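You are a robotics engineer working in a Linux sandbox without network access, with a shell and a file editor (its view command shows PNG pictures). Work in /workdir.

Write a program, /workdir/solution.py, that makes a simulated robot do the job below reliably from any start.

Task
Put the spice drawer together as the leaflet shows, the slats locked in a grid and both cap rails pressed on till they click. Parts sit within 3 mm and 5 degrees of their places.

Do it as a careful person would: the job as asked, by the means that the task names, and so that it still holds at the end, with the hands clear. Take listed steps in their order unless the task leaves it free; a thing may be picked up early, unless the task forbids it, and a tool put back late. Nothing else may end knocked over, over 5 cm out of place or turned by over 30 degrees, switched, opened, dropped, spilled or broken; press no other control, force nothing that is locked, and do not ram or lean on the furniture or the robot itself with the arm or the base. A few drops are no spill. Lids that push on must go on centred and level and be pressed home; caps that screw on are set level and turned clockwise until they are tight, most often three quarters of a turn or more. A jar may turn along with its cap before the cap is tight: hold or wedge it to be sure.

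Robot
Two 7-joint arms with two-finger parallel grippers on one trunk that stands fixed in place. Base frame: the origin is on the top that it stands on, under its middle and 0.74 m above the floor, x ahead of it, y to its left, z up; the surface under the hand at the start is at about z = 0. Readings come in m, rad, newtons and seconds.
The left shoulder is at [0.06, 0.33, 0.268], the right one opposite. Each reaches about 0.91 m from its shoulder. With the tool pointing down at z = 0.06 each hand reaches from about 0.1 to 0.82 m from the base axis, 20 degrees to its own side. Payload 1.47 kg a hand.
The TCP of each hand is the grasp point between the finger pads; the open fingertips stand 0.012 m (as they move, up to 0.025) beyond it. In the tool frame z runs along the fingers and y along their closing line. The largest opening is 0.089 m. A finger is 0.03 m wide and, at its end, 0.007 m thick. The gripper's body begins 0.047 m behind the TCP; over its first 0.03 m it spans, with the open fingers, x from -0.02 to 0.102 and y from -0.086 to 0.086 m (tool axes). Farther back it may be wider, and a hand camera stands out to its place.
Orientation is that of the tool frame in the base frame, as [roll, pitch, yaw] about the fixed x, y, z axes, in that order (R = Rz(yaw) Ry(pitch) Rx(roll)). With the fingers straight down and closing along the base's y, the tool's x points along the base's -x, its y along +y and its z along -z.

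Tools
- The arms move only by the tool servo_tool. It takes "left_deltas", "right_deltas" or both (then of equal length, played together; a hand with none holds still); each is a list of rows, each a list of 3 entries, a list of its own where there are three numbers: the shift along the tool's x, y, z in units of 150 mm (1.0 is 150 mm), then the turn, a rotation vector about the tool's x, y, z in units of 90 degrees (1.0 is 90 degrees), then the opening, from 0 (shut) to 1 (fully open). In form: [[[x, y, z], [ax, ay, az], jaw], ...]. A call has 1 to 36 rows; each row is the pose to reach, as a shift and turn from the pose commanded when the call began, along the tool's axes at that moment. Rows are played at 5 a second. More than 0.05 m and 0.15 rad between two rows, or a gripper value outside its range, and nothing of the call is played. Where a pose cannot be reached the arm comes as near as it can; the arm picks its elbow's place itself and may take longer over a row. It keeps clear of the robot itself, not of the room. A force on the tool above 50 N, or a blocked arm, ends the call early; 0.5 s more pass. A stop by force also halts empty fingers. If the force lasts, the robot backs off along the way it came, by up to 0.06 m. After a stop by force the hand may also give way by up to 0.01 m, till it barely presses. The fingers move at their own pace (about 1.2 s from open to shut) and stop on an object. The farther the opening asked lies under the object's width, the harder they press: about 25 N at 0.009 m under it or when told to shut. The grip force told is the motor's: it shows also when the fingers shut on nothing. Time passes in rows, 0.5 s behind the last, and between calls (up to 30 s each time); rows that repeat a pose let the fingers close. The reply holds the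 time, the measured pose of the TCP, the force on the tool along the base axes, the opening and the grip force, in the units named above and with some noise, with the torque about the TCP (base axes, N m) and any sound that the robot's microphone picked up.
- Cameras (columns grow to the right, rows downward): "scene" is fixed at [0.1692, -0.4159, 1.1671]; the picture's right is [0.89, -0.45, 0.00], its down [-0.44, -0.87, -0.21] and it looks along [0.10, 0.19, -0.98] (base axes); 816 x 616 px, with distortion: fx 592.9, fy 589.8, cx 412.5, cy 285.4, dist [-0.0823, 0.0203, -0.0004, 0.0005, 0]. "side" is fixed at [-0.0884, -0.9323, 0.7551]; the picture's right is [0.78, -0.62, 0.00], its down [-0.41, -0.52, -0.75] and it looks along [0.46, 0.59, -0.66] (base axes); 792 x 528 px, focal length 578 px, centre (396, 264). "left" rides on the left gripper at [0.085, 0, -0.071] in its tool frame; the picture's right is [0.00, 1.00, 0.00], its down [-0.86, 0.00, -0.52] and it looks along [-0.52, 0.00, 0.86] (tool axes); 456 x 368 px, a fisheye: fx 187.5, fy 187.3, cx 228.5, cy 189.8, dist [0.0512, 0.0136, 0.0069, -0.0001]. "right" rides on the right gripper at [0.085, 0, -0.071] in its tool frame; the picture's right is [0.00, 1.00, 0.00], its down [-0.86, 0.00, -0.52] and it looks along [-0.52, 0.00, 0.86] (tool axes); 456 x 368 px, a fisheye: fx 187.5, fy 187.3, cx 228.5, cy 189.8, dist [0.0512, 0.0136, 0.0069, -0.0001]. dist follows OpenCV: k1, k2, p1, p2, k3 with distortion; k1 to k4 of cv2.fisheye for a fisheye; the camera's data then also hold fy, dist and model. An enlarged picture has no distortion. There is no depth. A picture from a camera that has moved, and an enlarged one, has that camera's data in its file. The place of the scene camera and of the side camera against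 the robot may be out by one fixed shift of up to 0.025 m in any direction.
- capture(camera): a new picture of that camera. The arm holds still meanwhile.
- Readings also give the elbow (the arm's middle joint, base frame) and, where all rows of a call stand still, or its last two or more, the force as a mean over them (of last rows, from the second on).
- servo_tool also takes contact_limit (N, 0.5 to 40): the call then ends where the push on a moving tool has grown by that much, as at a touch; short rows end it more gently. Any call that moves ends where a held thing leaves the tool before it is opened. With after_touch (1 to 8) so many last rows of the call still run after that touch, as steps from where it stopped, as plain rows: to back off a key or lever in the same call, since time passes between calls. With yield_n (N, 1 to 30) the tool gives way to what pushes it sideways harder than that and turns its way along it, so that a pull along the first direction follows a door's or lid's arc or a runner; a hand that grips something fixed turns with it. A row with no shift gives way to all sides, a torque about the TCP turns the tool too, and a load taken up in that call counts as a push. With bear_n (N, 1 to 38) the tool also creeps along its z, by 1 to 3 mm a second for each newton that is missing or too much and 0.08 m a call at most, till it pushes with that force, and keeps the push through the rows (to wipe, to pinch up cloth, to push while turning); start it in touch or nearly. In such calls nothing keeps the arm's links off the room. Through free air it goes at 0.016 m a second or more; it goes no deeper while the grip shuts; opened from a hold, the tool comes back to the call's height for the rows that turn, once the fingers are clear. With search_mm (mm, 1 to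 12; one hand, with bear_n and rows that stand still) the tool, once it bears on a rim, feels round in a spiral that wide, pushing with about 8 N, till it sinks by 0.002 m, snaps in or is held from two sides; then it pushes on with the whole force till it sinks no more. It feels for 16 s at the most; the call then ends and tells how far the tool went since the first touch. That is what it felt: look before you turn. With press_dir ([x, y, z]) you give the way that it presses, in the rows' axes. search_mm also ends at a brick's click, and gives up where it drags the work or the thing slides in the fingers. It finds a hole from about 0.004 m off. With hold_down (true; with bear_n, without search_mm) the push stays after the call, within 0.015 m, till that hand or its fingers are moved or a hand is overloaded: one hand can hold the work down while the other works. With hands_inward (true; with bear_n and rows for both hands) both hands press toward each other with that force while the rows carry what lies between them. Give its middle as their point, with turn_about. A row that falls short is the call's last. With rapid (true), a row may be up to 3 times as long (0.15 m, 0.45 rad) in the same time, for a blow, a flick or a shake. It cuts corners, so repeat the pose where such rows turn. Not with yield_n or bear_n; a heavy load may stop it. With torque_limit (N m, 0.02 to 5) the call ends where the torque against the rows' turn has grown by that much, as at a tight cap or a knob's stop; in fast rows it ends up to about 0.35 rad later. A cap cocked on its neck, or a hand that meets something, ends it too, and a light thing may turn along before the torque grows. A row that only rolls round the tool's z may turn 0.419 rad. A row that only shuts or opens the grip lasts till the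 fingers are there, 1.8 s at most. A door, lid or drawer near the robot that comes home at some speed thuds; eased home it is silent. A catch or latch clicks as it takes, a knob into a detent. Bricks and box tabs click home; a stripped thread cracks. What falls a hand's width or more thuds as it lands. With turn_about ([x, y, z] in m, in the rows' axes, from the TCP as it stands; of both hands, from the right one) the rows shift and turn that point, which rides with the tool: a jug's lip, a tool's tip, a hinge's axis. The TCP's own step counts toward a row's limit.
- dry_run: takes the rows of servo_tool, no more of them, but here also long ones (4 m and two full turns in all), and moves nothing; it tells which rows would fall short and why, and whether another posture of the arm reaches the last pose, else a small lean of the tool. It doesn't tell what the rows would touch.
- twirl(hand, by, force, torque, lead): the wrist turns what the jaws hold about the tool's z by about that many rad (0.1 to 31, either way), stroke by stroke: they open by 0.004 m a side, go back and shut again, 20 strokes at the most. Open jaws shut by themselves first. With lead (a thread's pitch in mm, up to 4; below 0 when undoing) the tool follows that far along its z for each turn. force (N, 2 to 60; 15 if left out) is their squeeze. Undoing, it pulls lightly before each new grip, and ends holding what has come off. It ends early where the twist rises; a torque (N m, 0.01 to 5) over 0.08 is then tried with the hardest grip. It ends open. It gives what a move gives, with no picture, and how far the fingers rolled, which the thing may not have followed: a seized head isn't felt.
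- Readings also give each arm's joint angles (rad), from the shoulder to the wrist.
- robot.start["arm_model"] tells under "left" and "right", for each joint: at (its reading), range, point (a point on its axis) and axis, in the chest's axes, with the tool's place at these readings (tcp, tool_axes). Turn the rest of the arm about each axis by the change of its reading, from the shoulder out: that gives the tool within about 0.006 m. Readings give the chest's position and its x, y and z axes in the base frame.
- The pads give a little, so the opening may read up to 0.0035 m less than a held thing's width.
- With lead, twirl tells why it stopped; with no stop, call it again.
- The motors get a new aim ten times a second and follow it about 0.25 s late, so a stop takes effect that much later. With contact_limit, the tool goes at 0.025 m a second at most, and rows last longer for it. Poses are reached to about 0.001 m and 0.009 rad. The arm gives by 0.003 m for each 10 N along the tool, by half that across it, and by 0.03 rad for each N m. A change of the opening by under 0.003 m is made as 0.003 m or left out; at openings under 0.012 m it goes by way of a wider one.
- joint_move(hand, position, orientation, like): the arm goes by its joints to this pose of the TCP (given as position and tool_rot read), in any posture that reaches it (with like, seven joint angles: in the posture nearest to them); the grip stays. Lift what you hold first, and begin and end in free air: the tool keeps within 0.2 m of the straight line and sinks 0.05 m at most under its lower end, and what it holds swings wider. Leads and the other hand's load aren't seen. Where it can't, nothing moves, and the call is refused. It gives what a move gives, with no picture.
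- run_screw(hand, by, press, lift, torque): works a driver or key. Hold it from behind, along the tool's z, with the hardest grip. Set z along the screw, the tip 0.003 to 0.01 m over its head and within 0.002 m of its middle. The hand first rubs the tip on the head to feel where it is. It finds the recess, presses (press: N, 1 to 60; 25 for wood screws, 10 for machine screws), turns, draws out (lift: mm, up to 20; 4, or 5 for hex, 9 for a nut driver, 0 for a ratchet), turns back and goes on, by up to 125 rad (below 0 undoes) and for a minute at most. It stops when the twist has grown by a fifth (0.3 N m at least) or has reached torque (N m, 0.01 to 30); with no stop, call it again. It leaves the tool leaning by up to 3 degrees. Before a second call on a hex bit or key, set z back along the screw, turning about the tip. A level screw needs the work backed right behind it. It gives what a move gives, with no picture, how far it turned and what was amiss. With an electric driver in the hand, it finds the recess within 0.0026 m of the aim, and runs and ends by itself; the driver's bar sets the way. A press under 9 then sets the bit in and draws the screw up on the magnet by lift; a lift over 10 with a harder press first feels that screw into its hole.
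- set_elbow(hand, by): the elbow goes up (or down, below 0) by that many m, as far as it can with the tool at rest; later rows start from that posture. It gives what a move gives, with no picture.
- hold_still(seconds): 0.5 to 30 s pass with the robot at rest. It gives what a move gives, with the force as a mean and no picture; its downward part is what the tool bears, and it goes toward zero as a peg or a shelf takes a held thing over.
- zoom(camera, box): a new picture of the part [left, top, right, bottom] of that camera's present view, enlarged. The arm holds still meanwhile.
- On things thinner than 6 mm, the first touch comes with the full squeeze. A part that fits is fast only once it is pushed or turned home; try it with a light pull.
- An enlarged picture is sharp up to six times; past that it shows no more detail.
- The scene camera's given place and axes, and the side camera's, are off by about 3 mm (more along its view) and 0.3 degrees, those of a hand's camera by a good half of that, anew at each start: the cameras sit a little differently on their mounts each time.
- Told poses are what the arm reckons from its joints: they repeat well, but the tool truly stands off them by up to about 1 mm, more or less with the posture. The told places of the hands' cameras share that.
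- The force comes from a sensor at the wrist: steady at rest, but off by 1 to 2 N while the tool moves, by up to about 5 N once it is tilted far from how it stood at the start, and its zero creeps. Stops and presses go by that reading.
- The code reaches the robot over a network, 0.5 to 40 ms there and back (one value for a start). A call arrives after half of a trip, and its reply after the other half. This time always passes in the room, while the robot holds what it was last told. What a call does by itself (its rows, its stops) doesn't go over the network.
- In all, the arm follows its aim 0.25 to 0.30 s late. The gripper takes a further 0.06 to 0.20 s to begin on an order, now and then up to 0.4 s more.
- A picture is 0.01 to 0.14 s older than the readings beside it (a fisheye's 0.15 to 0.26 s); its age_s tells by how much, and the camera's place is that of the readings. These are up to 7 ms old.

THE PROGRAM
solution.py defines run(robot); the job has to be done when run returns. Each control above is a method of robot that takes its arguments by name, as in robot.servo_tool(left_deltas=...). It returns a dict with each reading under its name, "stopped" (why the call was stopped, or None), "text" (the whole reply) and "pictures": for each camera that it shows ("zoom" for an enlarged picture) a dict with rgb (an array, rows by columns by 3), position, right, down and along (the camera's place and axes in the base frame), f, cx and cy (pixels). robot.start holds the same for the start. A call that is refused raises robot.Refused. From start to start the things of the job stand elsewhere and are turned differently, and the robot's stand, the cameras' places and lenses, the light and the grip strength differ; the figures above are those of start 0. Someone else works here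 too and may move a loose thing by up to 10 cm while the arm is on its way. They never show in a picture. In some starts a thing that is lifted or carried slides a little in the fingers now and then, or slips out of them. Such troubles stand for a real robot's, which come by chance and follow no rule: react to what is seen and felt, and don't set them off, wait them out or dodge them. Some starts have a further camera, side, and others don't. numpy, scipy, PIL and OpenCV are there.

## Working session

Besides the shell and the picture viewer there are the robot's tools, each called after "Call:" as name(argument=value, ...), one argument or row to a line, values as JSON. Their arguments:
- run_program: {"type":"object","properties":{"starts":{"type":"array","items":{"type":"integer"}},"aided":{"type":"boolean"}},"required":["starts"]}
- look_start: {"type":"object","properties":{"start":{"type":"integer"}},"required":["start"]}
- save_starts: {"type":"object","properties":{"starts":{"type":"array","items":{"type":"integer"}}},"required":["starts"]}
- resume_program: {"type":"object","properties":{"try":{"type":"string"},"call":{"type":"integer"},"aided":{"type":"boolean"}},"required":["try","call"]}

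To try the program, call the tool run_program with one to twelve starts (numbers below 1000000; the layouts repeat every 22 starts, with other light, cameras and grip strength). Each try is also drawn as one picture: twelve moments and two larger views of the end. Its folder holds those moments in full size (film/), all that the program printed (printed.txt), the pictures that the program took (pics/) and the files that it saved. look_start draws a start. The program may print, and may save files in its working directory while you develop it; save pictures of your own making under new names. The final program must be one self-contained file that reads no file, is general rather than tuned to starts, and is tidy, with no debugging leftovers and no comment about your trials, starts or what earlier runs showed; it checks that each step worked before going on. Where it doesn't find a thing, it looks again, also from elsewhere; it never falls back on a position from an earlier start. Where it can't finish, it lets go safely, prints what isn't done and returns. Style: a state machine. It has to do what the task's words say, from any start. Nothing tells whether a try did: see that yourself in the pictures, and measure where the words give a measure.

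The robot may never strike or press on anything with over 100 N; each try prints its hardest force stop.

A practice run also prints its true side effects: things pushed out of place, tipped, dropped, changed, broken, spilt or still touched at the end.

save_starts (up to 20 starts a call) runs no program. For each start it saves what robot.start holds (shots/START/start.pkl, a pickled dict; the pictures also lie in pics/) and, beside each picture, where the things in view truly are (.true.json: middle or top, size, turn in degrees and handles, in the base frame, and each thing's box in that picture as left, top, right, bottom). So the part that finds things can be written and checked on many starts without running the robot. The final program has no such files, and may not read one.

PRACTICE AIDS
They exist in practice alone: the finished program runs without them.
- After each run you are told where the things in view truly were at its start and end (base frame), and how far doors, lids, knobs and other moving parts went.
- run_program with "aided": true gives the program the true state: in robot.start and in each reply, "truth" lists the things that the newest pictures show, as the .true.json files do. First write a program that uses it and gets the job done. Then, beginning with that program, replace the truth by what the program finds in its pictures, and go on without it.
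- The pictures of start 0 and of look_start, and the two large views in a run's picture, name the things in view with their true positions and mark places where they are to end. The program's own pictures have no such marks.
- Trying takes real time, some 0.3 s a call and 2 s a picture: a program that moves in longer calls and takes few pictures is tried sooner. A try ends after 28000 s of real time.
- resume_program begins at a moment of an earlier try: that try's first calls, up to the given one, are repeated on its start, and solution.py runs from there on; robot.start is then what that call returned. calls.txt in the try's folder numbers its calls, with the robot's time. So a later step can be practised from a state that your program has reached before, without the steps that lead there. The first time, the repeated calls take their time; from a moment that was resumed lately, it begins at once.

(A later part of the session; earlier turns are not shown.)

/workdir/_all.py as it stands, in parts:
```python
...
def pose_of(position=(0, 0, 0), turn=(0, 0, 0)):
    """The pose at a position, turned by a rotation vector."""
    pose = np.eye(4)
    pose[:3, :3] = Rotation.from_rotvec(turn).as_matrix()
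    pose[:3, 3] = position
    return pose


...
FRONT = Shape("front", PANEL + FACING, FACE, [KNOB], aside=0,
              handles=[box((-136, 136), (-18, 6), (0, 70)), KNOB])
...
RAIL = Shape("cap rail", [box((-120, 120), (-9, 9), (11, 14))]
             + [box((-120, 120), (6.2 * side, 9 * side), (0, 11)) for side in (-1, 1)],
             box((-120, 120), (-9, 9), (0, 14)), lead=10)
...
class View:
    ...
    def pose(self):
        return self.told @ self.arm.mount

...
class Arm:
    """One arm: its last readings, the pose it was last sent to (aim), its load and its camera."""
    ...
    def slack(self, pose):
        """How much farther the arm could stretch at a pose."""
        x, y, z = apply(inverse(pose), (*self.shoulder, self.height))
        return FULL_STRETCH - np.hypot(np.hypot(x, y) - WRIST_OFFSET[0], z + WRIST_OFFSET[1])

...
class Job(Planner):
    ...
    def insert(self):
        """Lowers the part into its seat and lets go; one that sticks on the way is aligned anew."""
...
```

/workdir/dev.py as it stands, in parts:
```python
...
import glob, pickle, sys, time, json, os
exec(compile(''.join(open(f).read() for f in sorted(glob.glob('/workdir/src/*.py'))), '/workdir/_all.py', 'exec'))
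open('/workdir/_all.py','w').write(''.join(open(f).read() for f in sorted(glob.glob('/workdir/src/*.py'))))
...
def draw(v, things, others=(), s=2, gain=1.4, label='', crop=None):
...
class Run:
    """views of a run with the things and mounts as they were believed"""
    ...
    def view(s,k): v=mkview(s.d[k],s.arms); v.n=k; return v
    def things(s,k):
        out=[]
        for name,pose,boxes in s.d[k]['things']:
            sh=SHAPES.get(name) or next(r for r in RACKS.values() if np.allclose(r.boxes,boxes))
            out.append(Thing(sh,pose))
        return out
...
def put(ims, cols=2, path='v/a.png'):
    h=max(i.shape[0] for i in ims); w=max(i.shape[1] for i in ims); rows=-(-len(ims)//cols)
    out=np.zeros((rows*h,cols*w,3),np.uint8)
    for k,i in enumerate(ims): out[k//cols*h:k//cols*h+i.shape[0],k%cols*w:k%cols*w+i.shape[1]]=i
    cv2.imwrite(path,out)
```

```bash
cd /workdir && cat > /tmp/a.py <<'EOF'
import sys; sys.path.insert(0,'/workdir')
from dev import *
ims=[]
for run,k,sh in (('runs/046_start46',77,FRONT),('runs/046_start50',140,RAIL),('runs/046_start50',141,RAIL),('runs/046_start47',148,RAIL)):
    R=Run(run); v=R.view(k); T=[t for t in R.things(k) if t.shape is sh and t.pose[2,3]>0.1]
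    ims.append(draw(v,T,s=2,label=f'{run} {k}')); print(v.size)
put(ims)
class A: pass
a=Arm.__new__(Arm); a.shoulder=np.array([0.06,-0.33]); a.height=0.268
p=pose_of((0.4806,0.0976,0.2505)); p[:3,:3]=Rotation.from_euler('xyz',(169.48,-0.06,-34.61),degrees=True).as_matrix(); print(a.slack(p))
p=pose_of((0.5309,0.1256,0.071)); p[:3,:3]=Rotation.from_euler('xyz',(179.28,-0.52,-90.99),degrees=True).as_matrix(); print(a.slack(p))
EOF
python /tmp/a.py; grep -n -B3 -A1 "short right 56" runs/046_start46/log.txt | cut -c1-300 | head -20
```

```text
[456 456]
[456 456]
[456 456]
[456 456]
0.02041425645480699
0.05274978859299839
237-    fit front v78-78 (339.0 -58.7 229.6 | 45.87 -0.37 -179.97) step [-1.8  1.6 -0.   6.5  8.3  4. ] sup 0.29 end 0.33 n 323 ev -20
238-    grasp right q 3 along 40 open 89 w 69.7 (40.0 4.4 35.0 | 90.00 0.00 0.00)
239-RESTAGE [the front] call 330 t=736 cpu=148
240:    short right 56 (480.6 97.6 250.5 | 169.48 -0.06 -34.61) of (530.0 135.0 79.8 | 180.00 0.00 -90.00) q [1.204, 0.761, -0.747, 1.014, 0.419, 1.693, 1.19] 
241-    ** Blocked ['(280.2 559.8 329.9 | 179.79 -0.23 0.11)', '(480.6 97.6 250.5 | 169.48 -0.06 -34.61)']
--
247-    fit front v80-80 (339.2 -58.8 230.2 | 46.01 -0.61 179.76) step [-1.9  2.2 -0.  11.   7.   5.8] sup 0.29 end 0.29 n 331 ev -20
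248-    grasp right q 3 along 40 open 89 w 69.7 (40.0 4.4 35.0 | 90.00 0.00 0.00)
249-RESTAGE [the front] call 362 t=821 cpu=161
250:    short right 56 (481.6 96.8 251.1 | 169.37 0.11 -34.49) of (530.0 135.0 79.8 | 180.00 0.00 -90.00) q [0.737, 0.663, 0.119, 1.016, -0.096, 1.649, 1.438] 
251-    ** Blocked ['(279.8 559.7 330.1 | 179.97 0.00 0.00)', '(481.6 96.8 251.1 | 169.37 0.11 -34.49)']
--
257-    fit front v82-82 (338.9 -58.4 229.7 | 45.63 -0.08 -179.97) step [-1.8  2.  -0.3  4.2 11.2  3.9] sup 0.25 end 0.27 n 320 ev -31
258-    grasp right q 3 along 40 open 89 w 69.7 (40.0 4.4 35.0 | 90.00 0.00 0.00)
259-RESTAGE [the front] call 394 t=904 cpu=173
260:    short right 56 (530.9 125.6 71.0 | 179.28 -0.52 -90.99) of (530.0 135.0 79.8 | 180.00 0.00 -90.00) q [0.81, 0.819, -0.063, 1.297, 0.054, 1.042, 2.328] 
261-    ** Blocked ['(279.8 560.3 329.5 | -179.91 -0.23 0.11)', '(530.9 125.6 71.0 | 179.28 -0.52 -90.99)']
```

View /workdir/v/a.png

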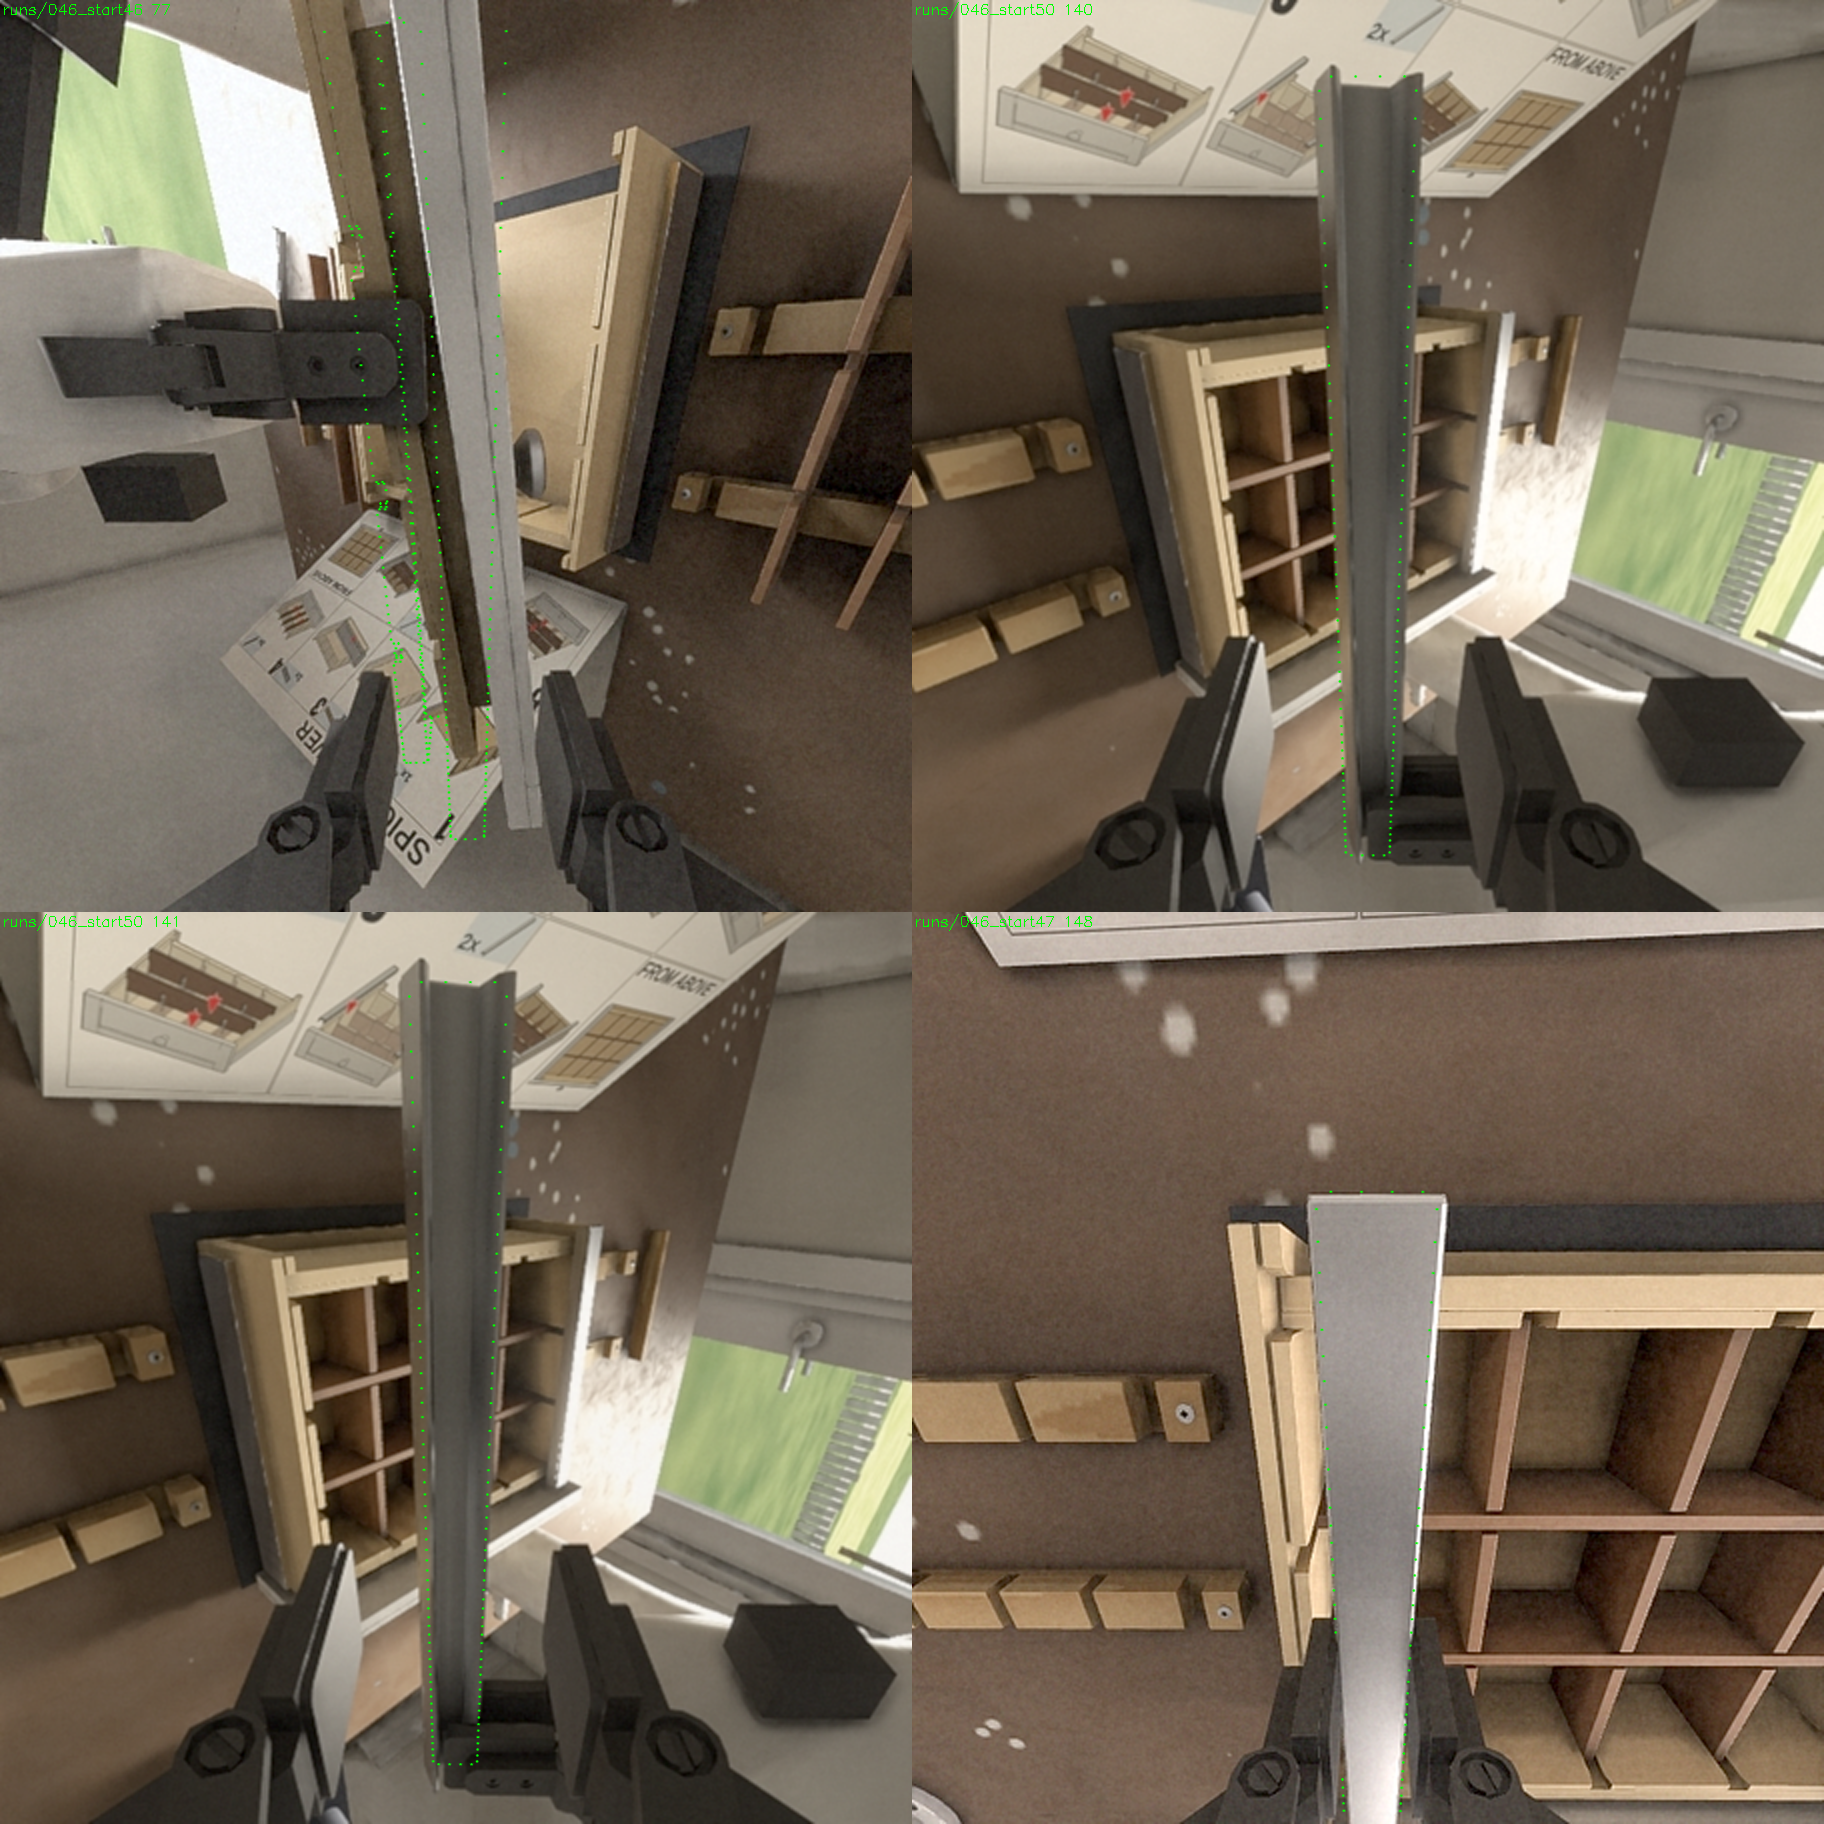

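```bash
cd /workdir; wc -l src/*.py; cat src/g_job.py
```

```text
  221 src/a_geometry.py
  108 src/b_shapes.py
  233 src/c_vision.py
  272 src/d_search.py
  270 src/e_arm.py
   72 src/f_grasps.py
  826 src/g_job.py
 2002 total


# ---------------------------------------------------------------- the leaflet and the bench

class Step(NamedTuple):
    """A step of the leaflet. seat is the part's place in the frame's axes, x away from the robot;
    entrance is how high over that place the part first meets what takes it."""
    name: str
    shape: Shape
    seat: np.ndarray
    entrance: float


def step_of(name, shape, place, yaw, meets):
    return Step(name, shape, pose_of(np.array(place) * MM, (0, 0, yaw)), (meets - place[2]) * MM)


STEPS = ([step_of("the back panel", BACK, (PANEL_AT, 0, FLOOR_TOP), PI / 2, WALL_TOP),
          step_of("the front", FRONT, (-PANEL_AT, 0, FLOOR_TOP), -PI / 2, WALL_TOP)]
         + [step_of(f"the {side} short slat", SHORT, (0, y, FLOOR_TOP), 0, PANEL_TOP)
            for side, y in zip(("right", "middle", "left"), SHORT_AT)]
         + [step_of(f"the {side} long slat", LONG, (x, 0, FLOOR_TOP), PI / 2, WALL_TOP)
            for side, x in zip(("far", "near"), LONG_AT)]
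         + [step_of(f"the {side} cap rail", RAIL, (0, y, RAIL_FOOT), 0, WALL_TOP)
            for side, y in (("right", -WALL_AT), ("left", WALL_AT))])
KIT = [LEAFLET, FRONT, BACK, LONG, LONG, RAIL, RAIL, SHORT, SHORT, SHORT, BATTEN, BATTEN]
TOURS = {"left": (0.43, -0.125), "right": (-0.68, -0.125)}  # the range of y that each hand surveys


def core_corners(thing):
    return apply(thing.pose, list(itertools.product(*thing.shape.core.T)))


def ends_of(shape):
    """The two ends of a part's foot, in its axes."""
    return np.array([(x, 0, 0) for x in shape.core[:, 0]])


def flips_of(shape):
    """The turns that leave a part as it was."""
    return [np.eye(4)] + [pose_of(turn=(0, 0, PI))] * (not shape.sided)


def resting_spread(part):
    """The doubt in a resting part's pose: it is mostly level, along the table."""
    upright = np.abs(part.pose[2, :3])
    roll = 0.03 * (abs(cant(part.pose)) > 0.02)
    return spread_of(2.5 - 1.8 * upright, 0.003 + 0.012 * upright + (roll, 0, 0))


class Bench:
    """What is known of the things on the table, and the moves and looks among them.

    fitted holds the parts that are built in, each with its place in the frame's axes.
    """

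    def __init__(self, robot):
        self.arms = [Arm(robot, name) for name in ("left", "right")]
        self.frame, self.fixtures, self.parts, self.fitted = None, [], [], {}

    def things(self, *left_out):
        return [thing for thing in [self.frame] + self.fixtures + self.parts
                if thing and thing not in left_out]

    def room(self, left_out, *more):
        """The solid that hands and their loads keep off: the things, the table, the arms' feet."""
        return solid_of([*self.things(left_out), *more, *[arm.foot for arm in self.arms], TABLE])

    def partner(self, arm):
        return self.arms[arm is self.arms[0]]

    def nearest_arms(self, position):
        return sorted(self.arms, key=lambda arm: np.linalg.norm(position[:2] - arm.shoulder))

    def move(self, arm, goal):
        """Up, across at the least height that is clear, and down to the goal; the way across
        bows outwards where it would pass near the other arm."""
        partner, height = self.partner(arm), max(arm.aim[2, 3], goal[2, 3])
        start = raised(arm.aim, height - arm.aim[2, 3])
        across = [start] + arm.sweep(start, raised(goal, height - goal[2, 3]))
        bowed = [pose_of((min(0.07, 0.005 * len(across)) * np.sin(share), 0, 0)) @ pose
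                 for share, pose in zip(np.linspace(0, PI, len(across)), across)]
        limb, room = solid_of([partner.upper_arm]), self.room(arm.held, partner.hand)
        across = max(across, bowed, key=lambda path: arm.gaps(path, limb).mean())
        widest, best = -np.inf, across
        for rise in np.arange(0, 0.25, 0.02):
            path = [raised(pose, rise) for pose in across]
            gap = arm.gaps(map(arm.drawn_in, path), room).min()
            if gap > widest + MM:
                widest, best = gap, path
            if gap == CLEARANCE:
                break
        arm.go(line(arm.aim, best[0], 0.02) + best + best[-1:] + line(best[-1], goal, 0.025))

    def park(self, arm):
        if distance(arm.aim, arm.home) > 0.01:
            self.move(arm, arm.home)
            arm.straighten()

    def views_from(self, arm, poses, points):
        """Views of some points from the poses, or from as near to them as the arm gets."""
        self.park(self.partner(arm))
        views = []
        for pose in poses:
            try:
                self.move(arm, arm.kept_in_reach(pose))
            except Blocked:
                if np.linalg.norm(arm.load[:3]) > 10 or "force" in arm.stopped:
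                    raise
            views.append(arm.look(points))
        return views

    def ring(self, arm, middle, height, radius, count=4):
        """Views of the surroundings of a point from all sides."""
        wrists = np.linspace(0.25, 1.75, count)[::1 if arm.split(arm.aim)[0] < PI else -1] * PI
        poses = [hand_pose((*middle[:2], height + 0.03 * (k % 2)), arm.bearing(middle) + wrist)
                 for k, wrist in enumerate(wrists)]
        points = [(middle[0] + radius * np.cos(turn), middle[1] + radius * np.sin(turn), 0.05)
                  for turn in np.arange(8) * PI / 4]
        return self.views_from(arm, poses, points)

    def tour(self, height=0.33):
        """Views of the whole table: each hand goes over its half in a zigzag."""
        views = []
        for arm in sorted(self.arms, key=lambda arm: distance(arm.aim, arm.home)):
            self.park(arm)
        for arm in self.arms:
            for k, y in enumerate(np.linspace(*TOURS[arm.name], 7)):
                pose = hand_pose((0.27 + 0.18 * (k % 2), y, height), arm.side * PI / 2)
                points = [(x, y + aside * arm.side, 0.03)
                          for x in (0.12, 0.58) for aside in (-0.24, 0.2)]
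                views += self.views_from(arm, [pose], points)
        return views

    def place_frame(self, pose):
        """Sets the frame on the table, facing the robot; the fitted parts go with it."""
        self.frame.pose = pose_of((*pose[:2, 3], 0), (0, 0, heading(pose) + PI * (pose[0, 0] < 0)))
        for part, place in self.fitted.items():
            part.pose = self.frame.pose @ place

    def refit_frame(self, views):
        """Measures the frame anew; tells whether the views show it near its last place."""
        for spread in (spread_of((1.5, 1.5, 0.02), (1e-4, 1e-4, 0.006)),
                       spread_of((8, 8, 0.02), (1e-4, 1e-4, 0.04))):
            fit = Fit(self.frame, views, self.things(self.frame), spread)
            if fit.support > 0.45:
                self.place_frame(fit.pose)
                return True
        return False

    def add(self, things):
        """Takes in things that were found; a part that stands just over the table is in a rack."""
        for thing in things:
            (self.fixtures if thing.shape is BATTEN else self.parts).append(thing)
            standing = thing.pose[2, 2] > 0.99 and abs(thing.pose[2, 3] - RACK_FOOT * MM) < 0.0025
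            if standing and thing.shape in RACKS:
                self.fixtures.append(Thing(RACKS[thing.shape], thing.pose))

    def missing(self):
        shapes = list(KIT)
        for thing in self.things():
            if thing.shape in shapes:
                shapes.remove(thing.shape)
        return shapes

    def look_for(self, shape, views, hints):
        """Finds a part that has got away, and the loose parts whose place it has taken. hints are
        poses at which it may be; the last of them is the one that it had before."""
        doubted = []
        for part in self.parts:
            if part not in self.fitted and part.shape is not LEAFLET:
                fit = Fit(part, views, self.things(part), spread_of(2, (0.04, 0.01, 0.01)))
                if fit.seen > 200 and not fit.good:
                    doubted.append(part)
        found = Finder(views, self.things(*doubted), hints[-1]).find([shape], hints=hints)
        self.parts += found
        for part in doubted:
            if solid_of([part]).gap(solid_of(found)) < -0.004:
                self.parts.remove(part)
                self.parts += Finder(views, self.things(), part.pose).find([part.shape], sure=True)
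        return found

    def seat_of(self, part, step):
        """A step's seat, the way round that is nearest to the part."""
        return min((self.frame.pose @ step.seat @ flip for flip in flips_of(part.shape)),
                   key=lambda seat: angle_between(seat, part.pose))

    def misfit(self, part, step):
        """How far a part's ends are from their places: along the table, and too high."""
        ends = ends_of(part.shape) + (0, 0, 0.02)
        miss = apply(part.pose, ends) - apply(self.seat_of(part, step), ends)
        return np.array([np.linalg.norm(miss[:, :2], axis=1).max(), miss[:, 2].max()])

    def measure(self, part, step, views, needed=0.5):
        """Measures a part in or near its seat; tells whether the views show it well enough."""
        others = self.things(part)
        free = Fit(part, views, others, spread_of((1.5, 1.2, 3), (0.01, 0.015, 0.006)))
        seated = Fit(Thing(part.shape, self.seat_of(part, step)), views, others,
                     spread_of((1, 0.8, 0.5), 0.003))
        fit = seated if seated.support > free.support - BENEFIT else free
        if fit.support > needed:
            part.pose = fit.pose
        return fit.support > needed


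# ---------------------------------------------------------------- planning for one part

WORKSPACE = np.array([(0.14, -0.72), (0.66, 0.38)])  # where a part may be put down
HOVER = 0.03  # a part's height over its entrance while it is aligned
STAND_OFF = 0.06  # a hand's distance from a part while it takes a last look
OFF_MIDDLE = 0.051  # how far from its middle a part may be held while it is fitted
MEETING = np.array([0.34, 0.0, 0.27])  # where one hand passes a part to the other
HANDS_APART = 0.012
RUN_UP = 0.012  # the fingers' way till they meet a part that they push


class Planner(Bench):
    """Chooses grasps, pushes, hand-overs and resting places for the part of the present step.

    arm and grasp hold the part or are about to; flip is the way round in which they can bring it
    to its seat, or None; spoilt holds poses of the tool at which a grasp has failed.
    """

    def __init__(self, robot):
        super().__init__(robot)
        self.steps, self.spoilt = list(STEPS), []
        self.arm = self.part = self.grasp = self.flip = None

    @property
    def step(self):
        return self.steps[0]

    def target(self, flip):
        """Where the step's part belongs; a short slat follows the panels' play in their grooves."""
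        seat = self.step.seat
        if self.step.shape is SHORT:
            back, front = (place[1, 3] for place in list(self.fitted.values())[:2])
            seat = (pose_of((0, (back + front) / 2, 0)) @ seat
                    @ pose_of(turn=(0, 0, (back - front) / (2 * PANEL_AT * MM))))
        return self.frame.pose @ seat @ flip

    def spares(self):
        """The other loose parts that would do for this step, the nearest to its seat first."""
        loose = [part for part in self.parts if part is not self.part and part not in self.fitted]
        return sorted((part for part in loose if part.shape is self.step.shape),
                      key=lambda part: distance(part.pose, self.frame.pose @ self.step.seat))

    def seat_flip(self, arm, grasp):
        """The way round in which this grasp can bring the part to its seat, if there is one."""
        if grasp.quarter or abs(grasp.along) > OFF_MIDDLE:
            return None
        room, wrist = self.room(self.part), arm.split(self.part.pose @ grasp.pose)[0]
        flips = [flip for flip in flips_of(self.part.shape)
                 if arm.may_reach(self.target(flip) @ grasp.pose)
                 and grasp.clears(self.target(flip), room)]
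        return min(flips, default=None,
                   key=lambda flip: abs(arm.split(self.target(flip) @ grasp.pose)[0] - wrist))

    def room_round(self, pose):
        """The room for taking the part at a pose; one that lies flat but on nothing known is taken
        to lie on its like."""
        shape, room = self.part.shape, self.room(self.part, BEYOND)
        if abs(pose[2, 1]) < 0.98 or Solid((pose, shape.boxes)).gap(room) < 0.004:
            return room
        beneath = raised(pose, -np.ptp(shape.levels(pose)) - MM)
        return self.room(self.part, BEYOND, Obstacle(beneath, shape.boxes))

    def options(self, pose):
        """The arms and grasps that may take the part at a pose, the best first; those that bring
        a joint near its stop come last."""
        room, grasps, ranking, cramped = self.room_round(pose), [], [], []
        for quarter, slant in itertools.product(range(4), SLANTS):
            steep = (pose @ rolled(quarter * PI / 2 + slant))[2, 2]
            for grasp in grasps_of(self.part.shape, quarter, slant) if steep > 0.5 else ():
                tool = pose @ grasp.pose
                detour = 2 if quarter else 4 * (abs(grasp.along) > OFF_MIDDLE)
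                cost = grasp.cost + 6 * (1 - steep) + detour + 0.3 * (tool[0, 0] < 0)
                arms = self.nearest_arms(apply(tool, (0, 0, -WRIST_OFFSET[1])))
                ranking += [(cost + 3 * rank, len(grasps), arm) for rank, arm in enumerate(arms)]
                grasps.append(grasp)
        clear = cache(lambda number: grasps[number].clears(pose, room))
        for _, number, arm in sorted(ranking):
            tool = pose @ grasps[number].pose
            if (all(distance(tool, old) > 0.015 for old in self.spoilt)
                    and arm.may_reach(tool, 0.13) and clear(number)):
                if arm.at_ease(tool):
                    yield arm, grasps[number]
                else:
                    cramped.append((arm, grasps[number]))
        yield from cramped

    def plan(self):
        """Chooses the arm and the grasp for the part as it lies; tells whether there are any."""
        for arm, grasp in itertools.islice(self.options(self.part.pose), 40):
            tool, flip = self.part.pose @ grasp.pose, self.seat_flip(arm, grasp.lifted)
            seat = [] if flip is None else [raised(self.target(flip) @ grasp.lifted.pose, height)
                                            for height in (self.step.entrance + HOVER, 0)]
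            self.park(self.partner(arm))
            if arm.can_reach([backed(tool, STAND_OFF), tool] + seat):
                self.arm, self.grasp, self.flip = arm, grasp, flip
                return True
        return False

    def pokes(self, way):
        """Poses of the shut fingers a little behind the part's end, to push it a level way."""
< truncated lines 315-517 >
        if lost and self.misses % 3:
            height = 0.22 + 0.03 * (self.misses % 3)
            views = self.ring(self.nearest_arms(lost.middle)[0], lost.middle, height, 0.22, 7)
        else:
            views = self.tour()
        self.refit_frame(views)
        hints = [self.target(np.eye(4))] + self.source + ([lost.pose] if lost else [])
        found = self.look_for(self.step.shape, views, hints)
        if not found:
            return State.SEARCH if self.misses < 6 else State.FINISH
        self.part, self.misses = found[0], 0
        return State.VERIFY if self.misfit(self.part, self.step).max() < 0.008 else State.LOCATE

    def dislodge(self):
        """Gets at a part that cannot be gripped: by taking its like first, else by a push."""
        stray = self.part
        in_frame = (np.abs(apply(inverse(self.frame.pose), stray.middle)) < FRAME.core[1])[:2].all()
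        for spare in () if in_frame else self.spares():
            self.part = spare
            if self.plan():
                self.source = [spare.pose]
                return State.LOCATE
        self.part = stray
        for arm, tips, shift, drag in self.pushes():
            self.park(self.partner(arm))
            if arm.can_reach([backed(tips, 0.04), tips, shift @ tips]):
                arm.grip(0)
                self.move(arm, backed(tips, 0.04))
                travel = (self.drag if drag else self.push)(arm, tips, shift)
                stray.pose = pose_of(max(0, travel - RUN_UP) * unit(shift[:3, 3])) @ stray.pose
                arm.glide(backed(arm.aim, 0.08), 0.012)
                return State.SEARCH
        self.spoilt = []
        return State.SEARCH if self.visits[State.DISLODGE] < 4 else State.FINISH

    def push(self, arm, tips, shift):
        """Sets the fingers down behind the part and pushes gently; tells how far they went."""
        if arm.feel(tips, 4):
            return 0
        arm.feel(shift @ tips, 9)
        travel = distance(tips, arm.pose)
        arm.glide(blend(arm.aim, tips, 0.2))
        return travel

    def drag(self, arm, tips, shift):
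        """Bears the fingers lightly on the part and draws it along; tells how far they went."""
        if not arm.feel(raised(tips, -0.01), 3):
            return 0
        arm.glide(raised(arm.aim, -7 * GIVE))
        arm.feel(shift @ arm.aim, 12)
        return distance(tips, arm.pose)

    def pick(self):
        """Grips the part and lifts it."""
        arm, grasp = self.arm, self.grasp
        if self.close_on(arm, grasp):
            self.grasp = grasp.lifted
            arm.glide(raised(arm.aim, 0.03), 0.008)
            return self.after_grasp()
        if self.visits[State.PICK] > 1:
            self.spoilt.append(self.part.pose @ grasp.pose)
        corrected = self.part.shape is RAIL and self.roll_by_feel()
        self.draw_back(arm, grasp)
        return State.LOCATE if corrected else State.SEARCH

    def roll_by_feel(self):
        """Takes a rail to lie a quarter turn round if the fingers have met its other width."""
        rail, widths = self.part, np.ptp(RAIL.core, axis=0)[1:]
        if abs(self.arm.width + self.grasp.lifted.width - widths.sum()) > 0.002:
            return False
        pose = max(look_alikes(RAIL, squared(RAIL, rail.pose))[::2], key=lambda pose: pose[2, 2])
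        rail.pose = raised(pose, RAIL.levels(rail.pose)[0] - RAIL.levels(pose)[0])
        return True

    def draw_back(self, arm, grasp):
        arm.grip(grasp.opening)
        arm.glide(backed(arm.aim, STAND_OFF), 0.015)

    def close_on(self, arm, grasp):
        """Goes in from the stand-off and shuts the fingers; tells whether they hold the part."""
        part, goal = self.part, self.part.pose @ grasp.pose
        arm.glide(backed(goal, 0.032), 0.015)
        if arm.feel(goal, 5):
            if distance(arm.pose, goal) > 0.003:
                return False
            arm.glide(backed(arm.aim, 1.2 * MM))
        rest = arm.load
        arm.grip(0)
        if not grasp.lifted.width - 0.003 < arm.width < grasp.width + 0.003:
            return False
        off = step_between(goal, arm.pose) * (1, 0, 1, 0, 1, 0)
        arm.take(part, inverse(grasp.lifted.pose @ pose_of(off[:3], off[3:])))
        arm.glide(arm.eased(arm.load - rest))
        return True

    def after_grasp(self):
        if self.grasp.quarter:
            return State.HAND_OVER
        return State.RESTAGE if self.flip is None else State.ALIGN

    def restage(self):
        """Puts the part down in the open, to take it anew."""
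        self.park(self.partner(self.arm))
        self.move(self.arm, self.free_place())
        self.put_down(self.arm)
        return State.LOCATE

    def put_down(self, arm):
        """Lowers the load till it rests and lets go; holds on if the arm cannot get down."""
        arm.feel(raised(arm.aim, -arm.aim[2, 3]), 4)
        if self.part.shape.levels(self.part.pose)[0] > 0.11:
            raise Blocked
        arm.let_go(self.grasp.width + 0.012)
        arm.glide(raised(arm.aim, STAND_OFF), 0.015)

    def hand_over(self):
        """Passes a part that is not held by its top to the other hand."""
        giver, taker, part = self.arm, self.partner(self.arm), self.part
        self.park(taker)
        for offered, grasp, flip in self.meetings():
            if giver.can_reach([offered]):
                self.move(giver, offered)
                tool = part.pose @ grasp.pose
                if taker.can_reach([backed(tool, STAND_OFF), tool]):
                    break
        else:
            return State.RESTAGE
        taker.opening = grasp.opening
        self.move(taker, backed(tool, STAND_OFF))
        fit = Fit(part, [taker.look(core_corners(part))], [giver.hand], spread_of(3, 0.02))
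        if fit.good:
            giver.take(part, inverse(giver.pose) @ fit.pose)
        if not self.close_on(taker, grasp):
            self.draw_back(taker, grasp)
            return State.HAND_OVER if self.visits[State.HAND_OVER] % 2 else State.RESTAGE
        self.arm, self.grasp, self.flip = taker, grasp, flip
        giver.let_go(giver.width + 0.024)
        giver.glide(backed(giver.aim, STAND_OFF), 0.012)
        self.park(giver)
        self.move(taker, hand_pose(taker.aim[:3, 3], taker.split(taker.aim)[1]))
        taker.straighten()
        return self.after_grasp()

    # ---- fitting it

    def align(self):
        """Brings the part over the frame; measures the frame, and the part in the fingers."""
        arm, hover = self.arm, self.hover(0.2)
        self.move(arm, hover)
        arm.raise_elbow()
        edge = apply(arm.pose, [(x, 0, 0) for x in (0.02, 0.12)])
        views = [arm.look(edge), arm.look(core_corners(self.frame))]
        if not self.refit_frame(views):
            views = self.ring(arm, self.frame.middle, 0.3, 0.24)
            for frame in Finder(views, self.things(self.frame, *self.fitted)).find([FRAME]):
                self.place_frame(frame.pose)
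            return State.ALIGN
        self.measure_hold(views[0])
        if self.part.shape is RAIL and self.inverted(views[0]):
            return State.HAND_OVER
        near = distance(hover, self.hover(0.2)) < 0.01 and angle_between(hover, self.hover()) < 0.04
        return State.INSERT if near or self.visits[State.ALIGN] % 3 == 0 else State.ALIGN

    def measure_hold(self, view):
        """Finds how the part sits in the fingers: level, else tipped, else slid along. One that is
        held deeper than a rail may also have slid far down."""
        arm, part, others = self.arm, self.part, self.things(self.part)
        slides = (0,) if part.shape is RAIL else (0, 0.012)
        doubts = (((0.7 + self.caught, 0.7, 4), 0.015), ((1.5, 1.5, 8), 0.08), ((10, 1, 3), 0.015))
        for stage, (shift, tip) in enumerate(doubts):
            fits = [Fit(Thing(part.shape, raised(part.pose, -slide)), [view], others,
                        spread_of(shift, (0.004, tip, 0.004)), pivot=inverse(arm.hold)[:3, 3])
                    for slide in slides]
            fit = fits[-1] if fits[-1].support > fits[0].support + 2 * BENEFIT else fits[0]
            if fit.support > 0.55 and (fit.good or stage < 2):
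                arm.take(part, inverse(arm.pose) @ fit.pose)
                if fit.good or stage == self.caught == 0:
                    return

    def inverted(self, view):
        """Whether the held rail shows the edges of its open side; its hold is then corrected."""
        arm, rail = self.arm, self.part
        fit = Fit(Thing(RAIL, look_alikes(RAIL, rail.pose)[1]), [view], self.things(rail),
                  spread_of((0.7, 0.7, 2), (0.004, 0.015, 0.004)))
        if fit.support > 0.46:
            arm.take(rail, inverse(arm.pose) @ fit.pose)
            self.grasp = self.grasp._replace(quarter=2)
        return self.grasp.quarter == 2

    def insert(self):
        """Lowers the part into its seat and lets go; one that sticks on the way is aligned anew."""
        arm, part = self.arm, self.part
        height, load = self.lower()
        if height > min(0.02, self.step.entrance - 0.0045):
            tipping = load[3:] @ part.pose[:3, 1]
            self.caught += 1
            self.away = np.sign(tipping) if abs(tipping) > 0.1 else self.away
            return State.ALIGN
        arm.glide(raised(arm.eased(load), GIVE * max(0, load[2])))
        arm.let_go(self.grasp.width + 0.014)
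        arm.glide(backed(arm.aim, 0.04), 0.012)
        part.pose = self.target(self.flip)
        return State.PRESS if part.shape is RAIL else State.VERIFY

    def lower(self):
        """Lowers the part towards its seat, steering it through the air and then giving way to
        the grooves. Tells how high over the seat it came to rest, and the load that stopped it."""
        arm, part, entrance = self.arm, self.part, self.step.entrance
        along, across = NUDGES[self.caught % len(NUDGES)]
        nudge = pose_of((self.away * along * MM, across * MM, 0))
        goal = self.target(self.flip) @ nudge @ inverse(arm.hold)
        ends, stalls = apply(arm.hold, ends_of(part.shape)), 0
        arm.glide(raised(goal, entrance + HOVER), 0.01)
        rest, load, height = arm.load, np.zeros(6), entrance + HOVER
        while height > -0.008 and stalls < 3:
            aside = np.linalg.norm(load[:2]) > 2.5
            drop = 0.002 if aside else 0.007 if height > entrance - 0.012 else 0.01
            aim = arm.steered(goal, ends) if height > entrance + 0.002 else arm.eased(load)
            met = arm.feel(raised(aim, -drop), 8 + 3 * stalls)
            load, height = arm.load - rest, arm.pose[2, 3] - goal[2, 3]
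            borne = met or load[2] > 3 or abs(load[3:] @ part.pose[:3, 1]) > 0.25
            if borne and not 0.005 < height < entrance - 0.0045:
                break
            stalls += met or load[2] > 8
        return height, load

    @property
    def clicked(self):
        """Whether more clicks have been heard than the rails fitted so far account for."""
        rails = sum(part.shape is RAIL for part in self.fitted)
        return sum(arm.clicks for arm in self.arms) > rails

    def press(self):
        """Presses on the part's top with the shut fingers: lightly, or on a rail till it clicks."""
        arm, part = self.arm, self.part
        top, force = part.shape.core.mean(axis=0), 34 if part.shape is RAIL else 12
        top[2] = part.shape.core[1, 2] + tip_reach(0)
        yaw = arm.split(arm.aim)[1]
        arm.grip(0)
        for along in (0, 0.07, -0.07) if part.shape is RAIL else (0,):
            touch = hand_pose(apply(part.pose, top + (along, 0, 0)), yaw)
            self.move(arm, raised(touch, 0.025))
            rest = arm.load
            arm.glide(raised(touch, 0.01))
            arm.feel(raised(arm.aim, -0.04), 5)
            for _ in range(10):
                if self.clicked or arm.load[2] - rest[2] > force:
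                    break
                arm.play([raised(arm.eased(arm.load - rest), -0.002)] * 3)
            arm.glide(raised(arm.pose, 0.02), 0.01)
            if self.clicked:
                break
        return State.VERIFY

    def verify(self):
        """Ends the step if the part is seen in its seat or, for a rail, has clicked."""
        arm, part = self.arm, self.part
        arm.opening = FULL_OPENING
        above = hand_pose((*part.middle[:2], 0.21), arm.split(arm.aim)[1])
        views = self.views_from(arm, [above @ pose_of((0, aside, 0)) for aside in (-0.07, 0.07)],
                                core_corners(part))
        if part.shape is not RAIL:
            self.refit_frame(views)
        seen = self.measure(part, self.step, views)
        if not self.clicked:
            if not seen:
                return State.SEARCH
            aside, high = self.misfit(part, self.step) > SEATED
            if aside or high or part.shape is RAIL:
                return State.LOCATE if aside or self.visits[State.PRESS] >= 2 else State.PRESS
        self.fitted[part] = inverse(self.frame.pose) @ part.pose
        self.steps.pop(0)
        arm.straighten()
        return State.CHOOSE

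    # ---- mishaps and the end

    def recover(self):
        """Frees the arms after a move that was blocked, and takes the work up again."""
        for arm in self.arms:
            if distance(arm.aim, arm.home) > 0.01:
                rise = np.clip(0.3 - arm.aim[2, 3], 0, 0.04)
                arm.play(line(arm.aim, raised(arm.aim, rise), 0.01))
                arm.straighten()
        if not self.steps:
            return State.FINISH
        if self.visits[State.SURVEY]:
            return State.SURVEY
        if self.arm and self.arm.held:
            return self.after_grasp() if self.visits[State.RECOVER] % 3 else State.RESTAGE
        if self.part and self.grasp:
            self.spoilt.append(self.part.pose @ self.grasp.pose)
        return State.SEARCH

    def inspect(self):
        """Looks the drawer over; a step whose part is not seen in its seat counts as not done."""
        views = self.ring(self.arm, self.frame.middle, 0.24, 0.18)
        self.steps = [step for step, part in zip(STEPS, self.fitted)
                      if not self.measure(part, step, views, 0.4)
                      or (self.misfit(part, step) > SEATED + MM).any()]
        return State.FINISH

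    def finish(self):
        """Puts down what is still held, takes the hands clear and reports."""
        for arm in sorted(self.arms, key=lambda arm: arm.held is not None):
            with suppress(Blocked, Dropped):
                if arm.held:
                    with suppress(Blocked):
                        self.move(arm, self.free_place())
                    self.put_down(arm)
            with suppress(Blocked, Dropped):
                self.park(arm)
        print("Not done: " + ", ".join(step.name for step in self.steps) if self.steps
              else "The drawer is assembled.")


def run(robot):
    Job(robot).run()
```

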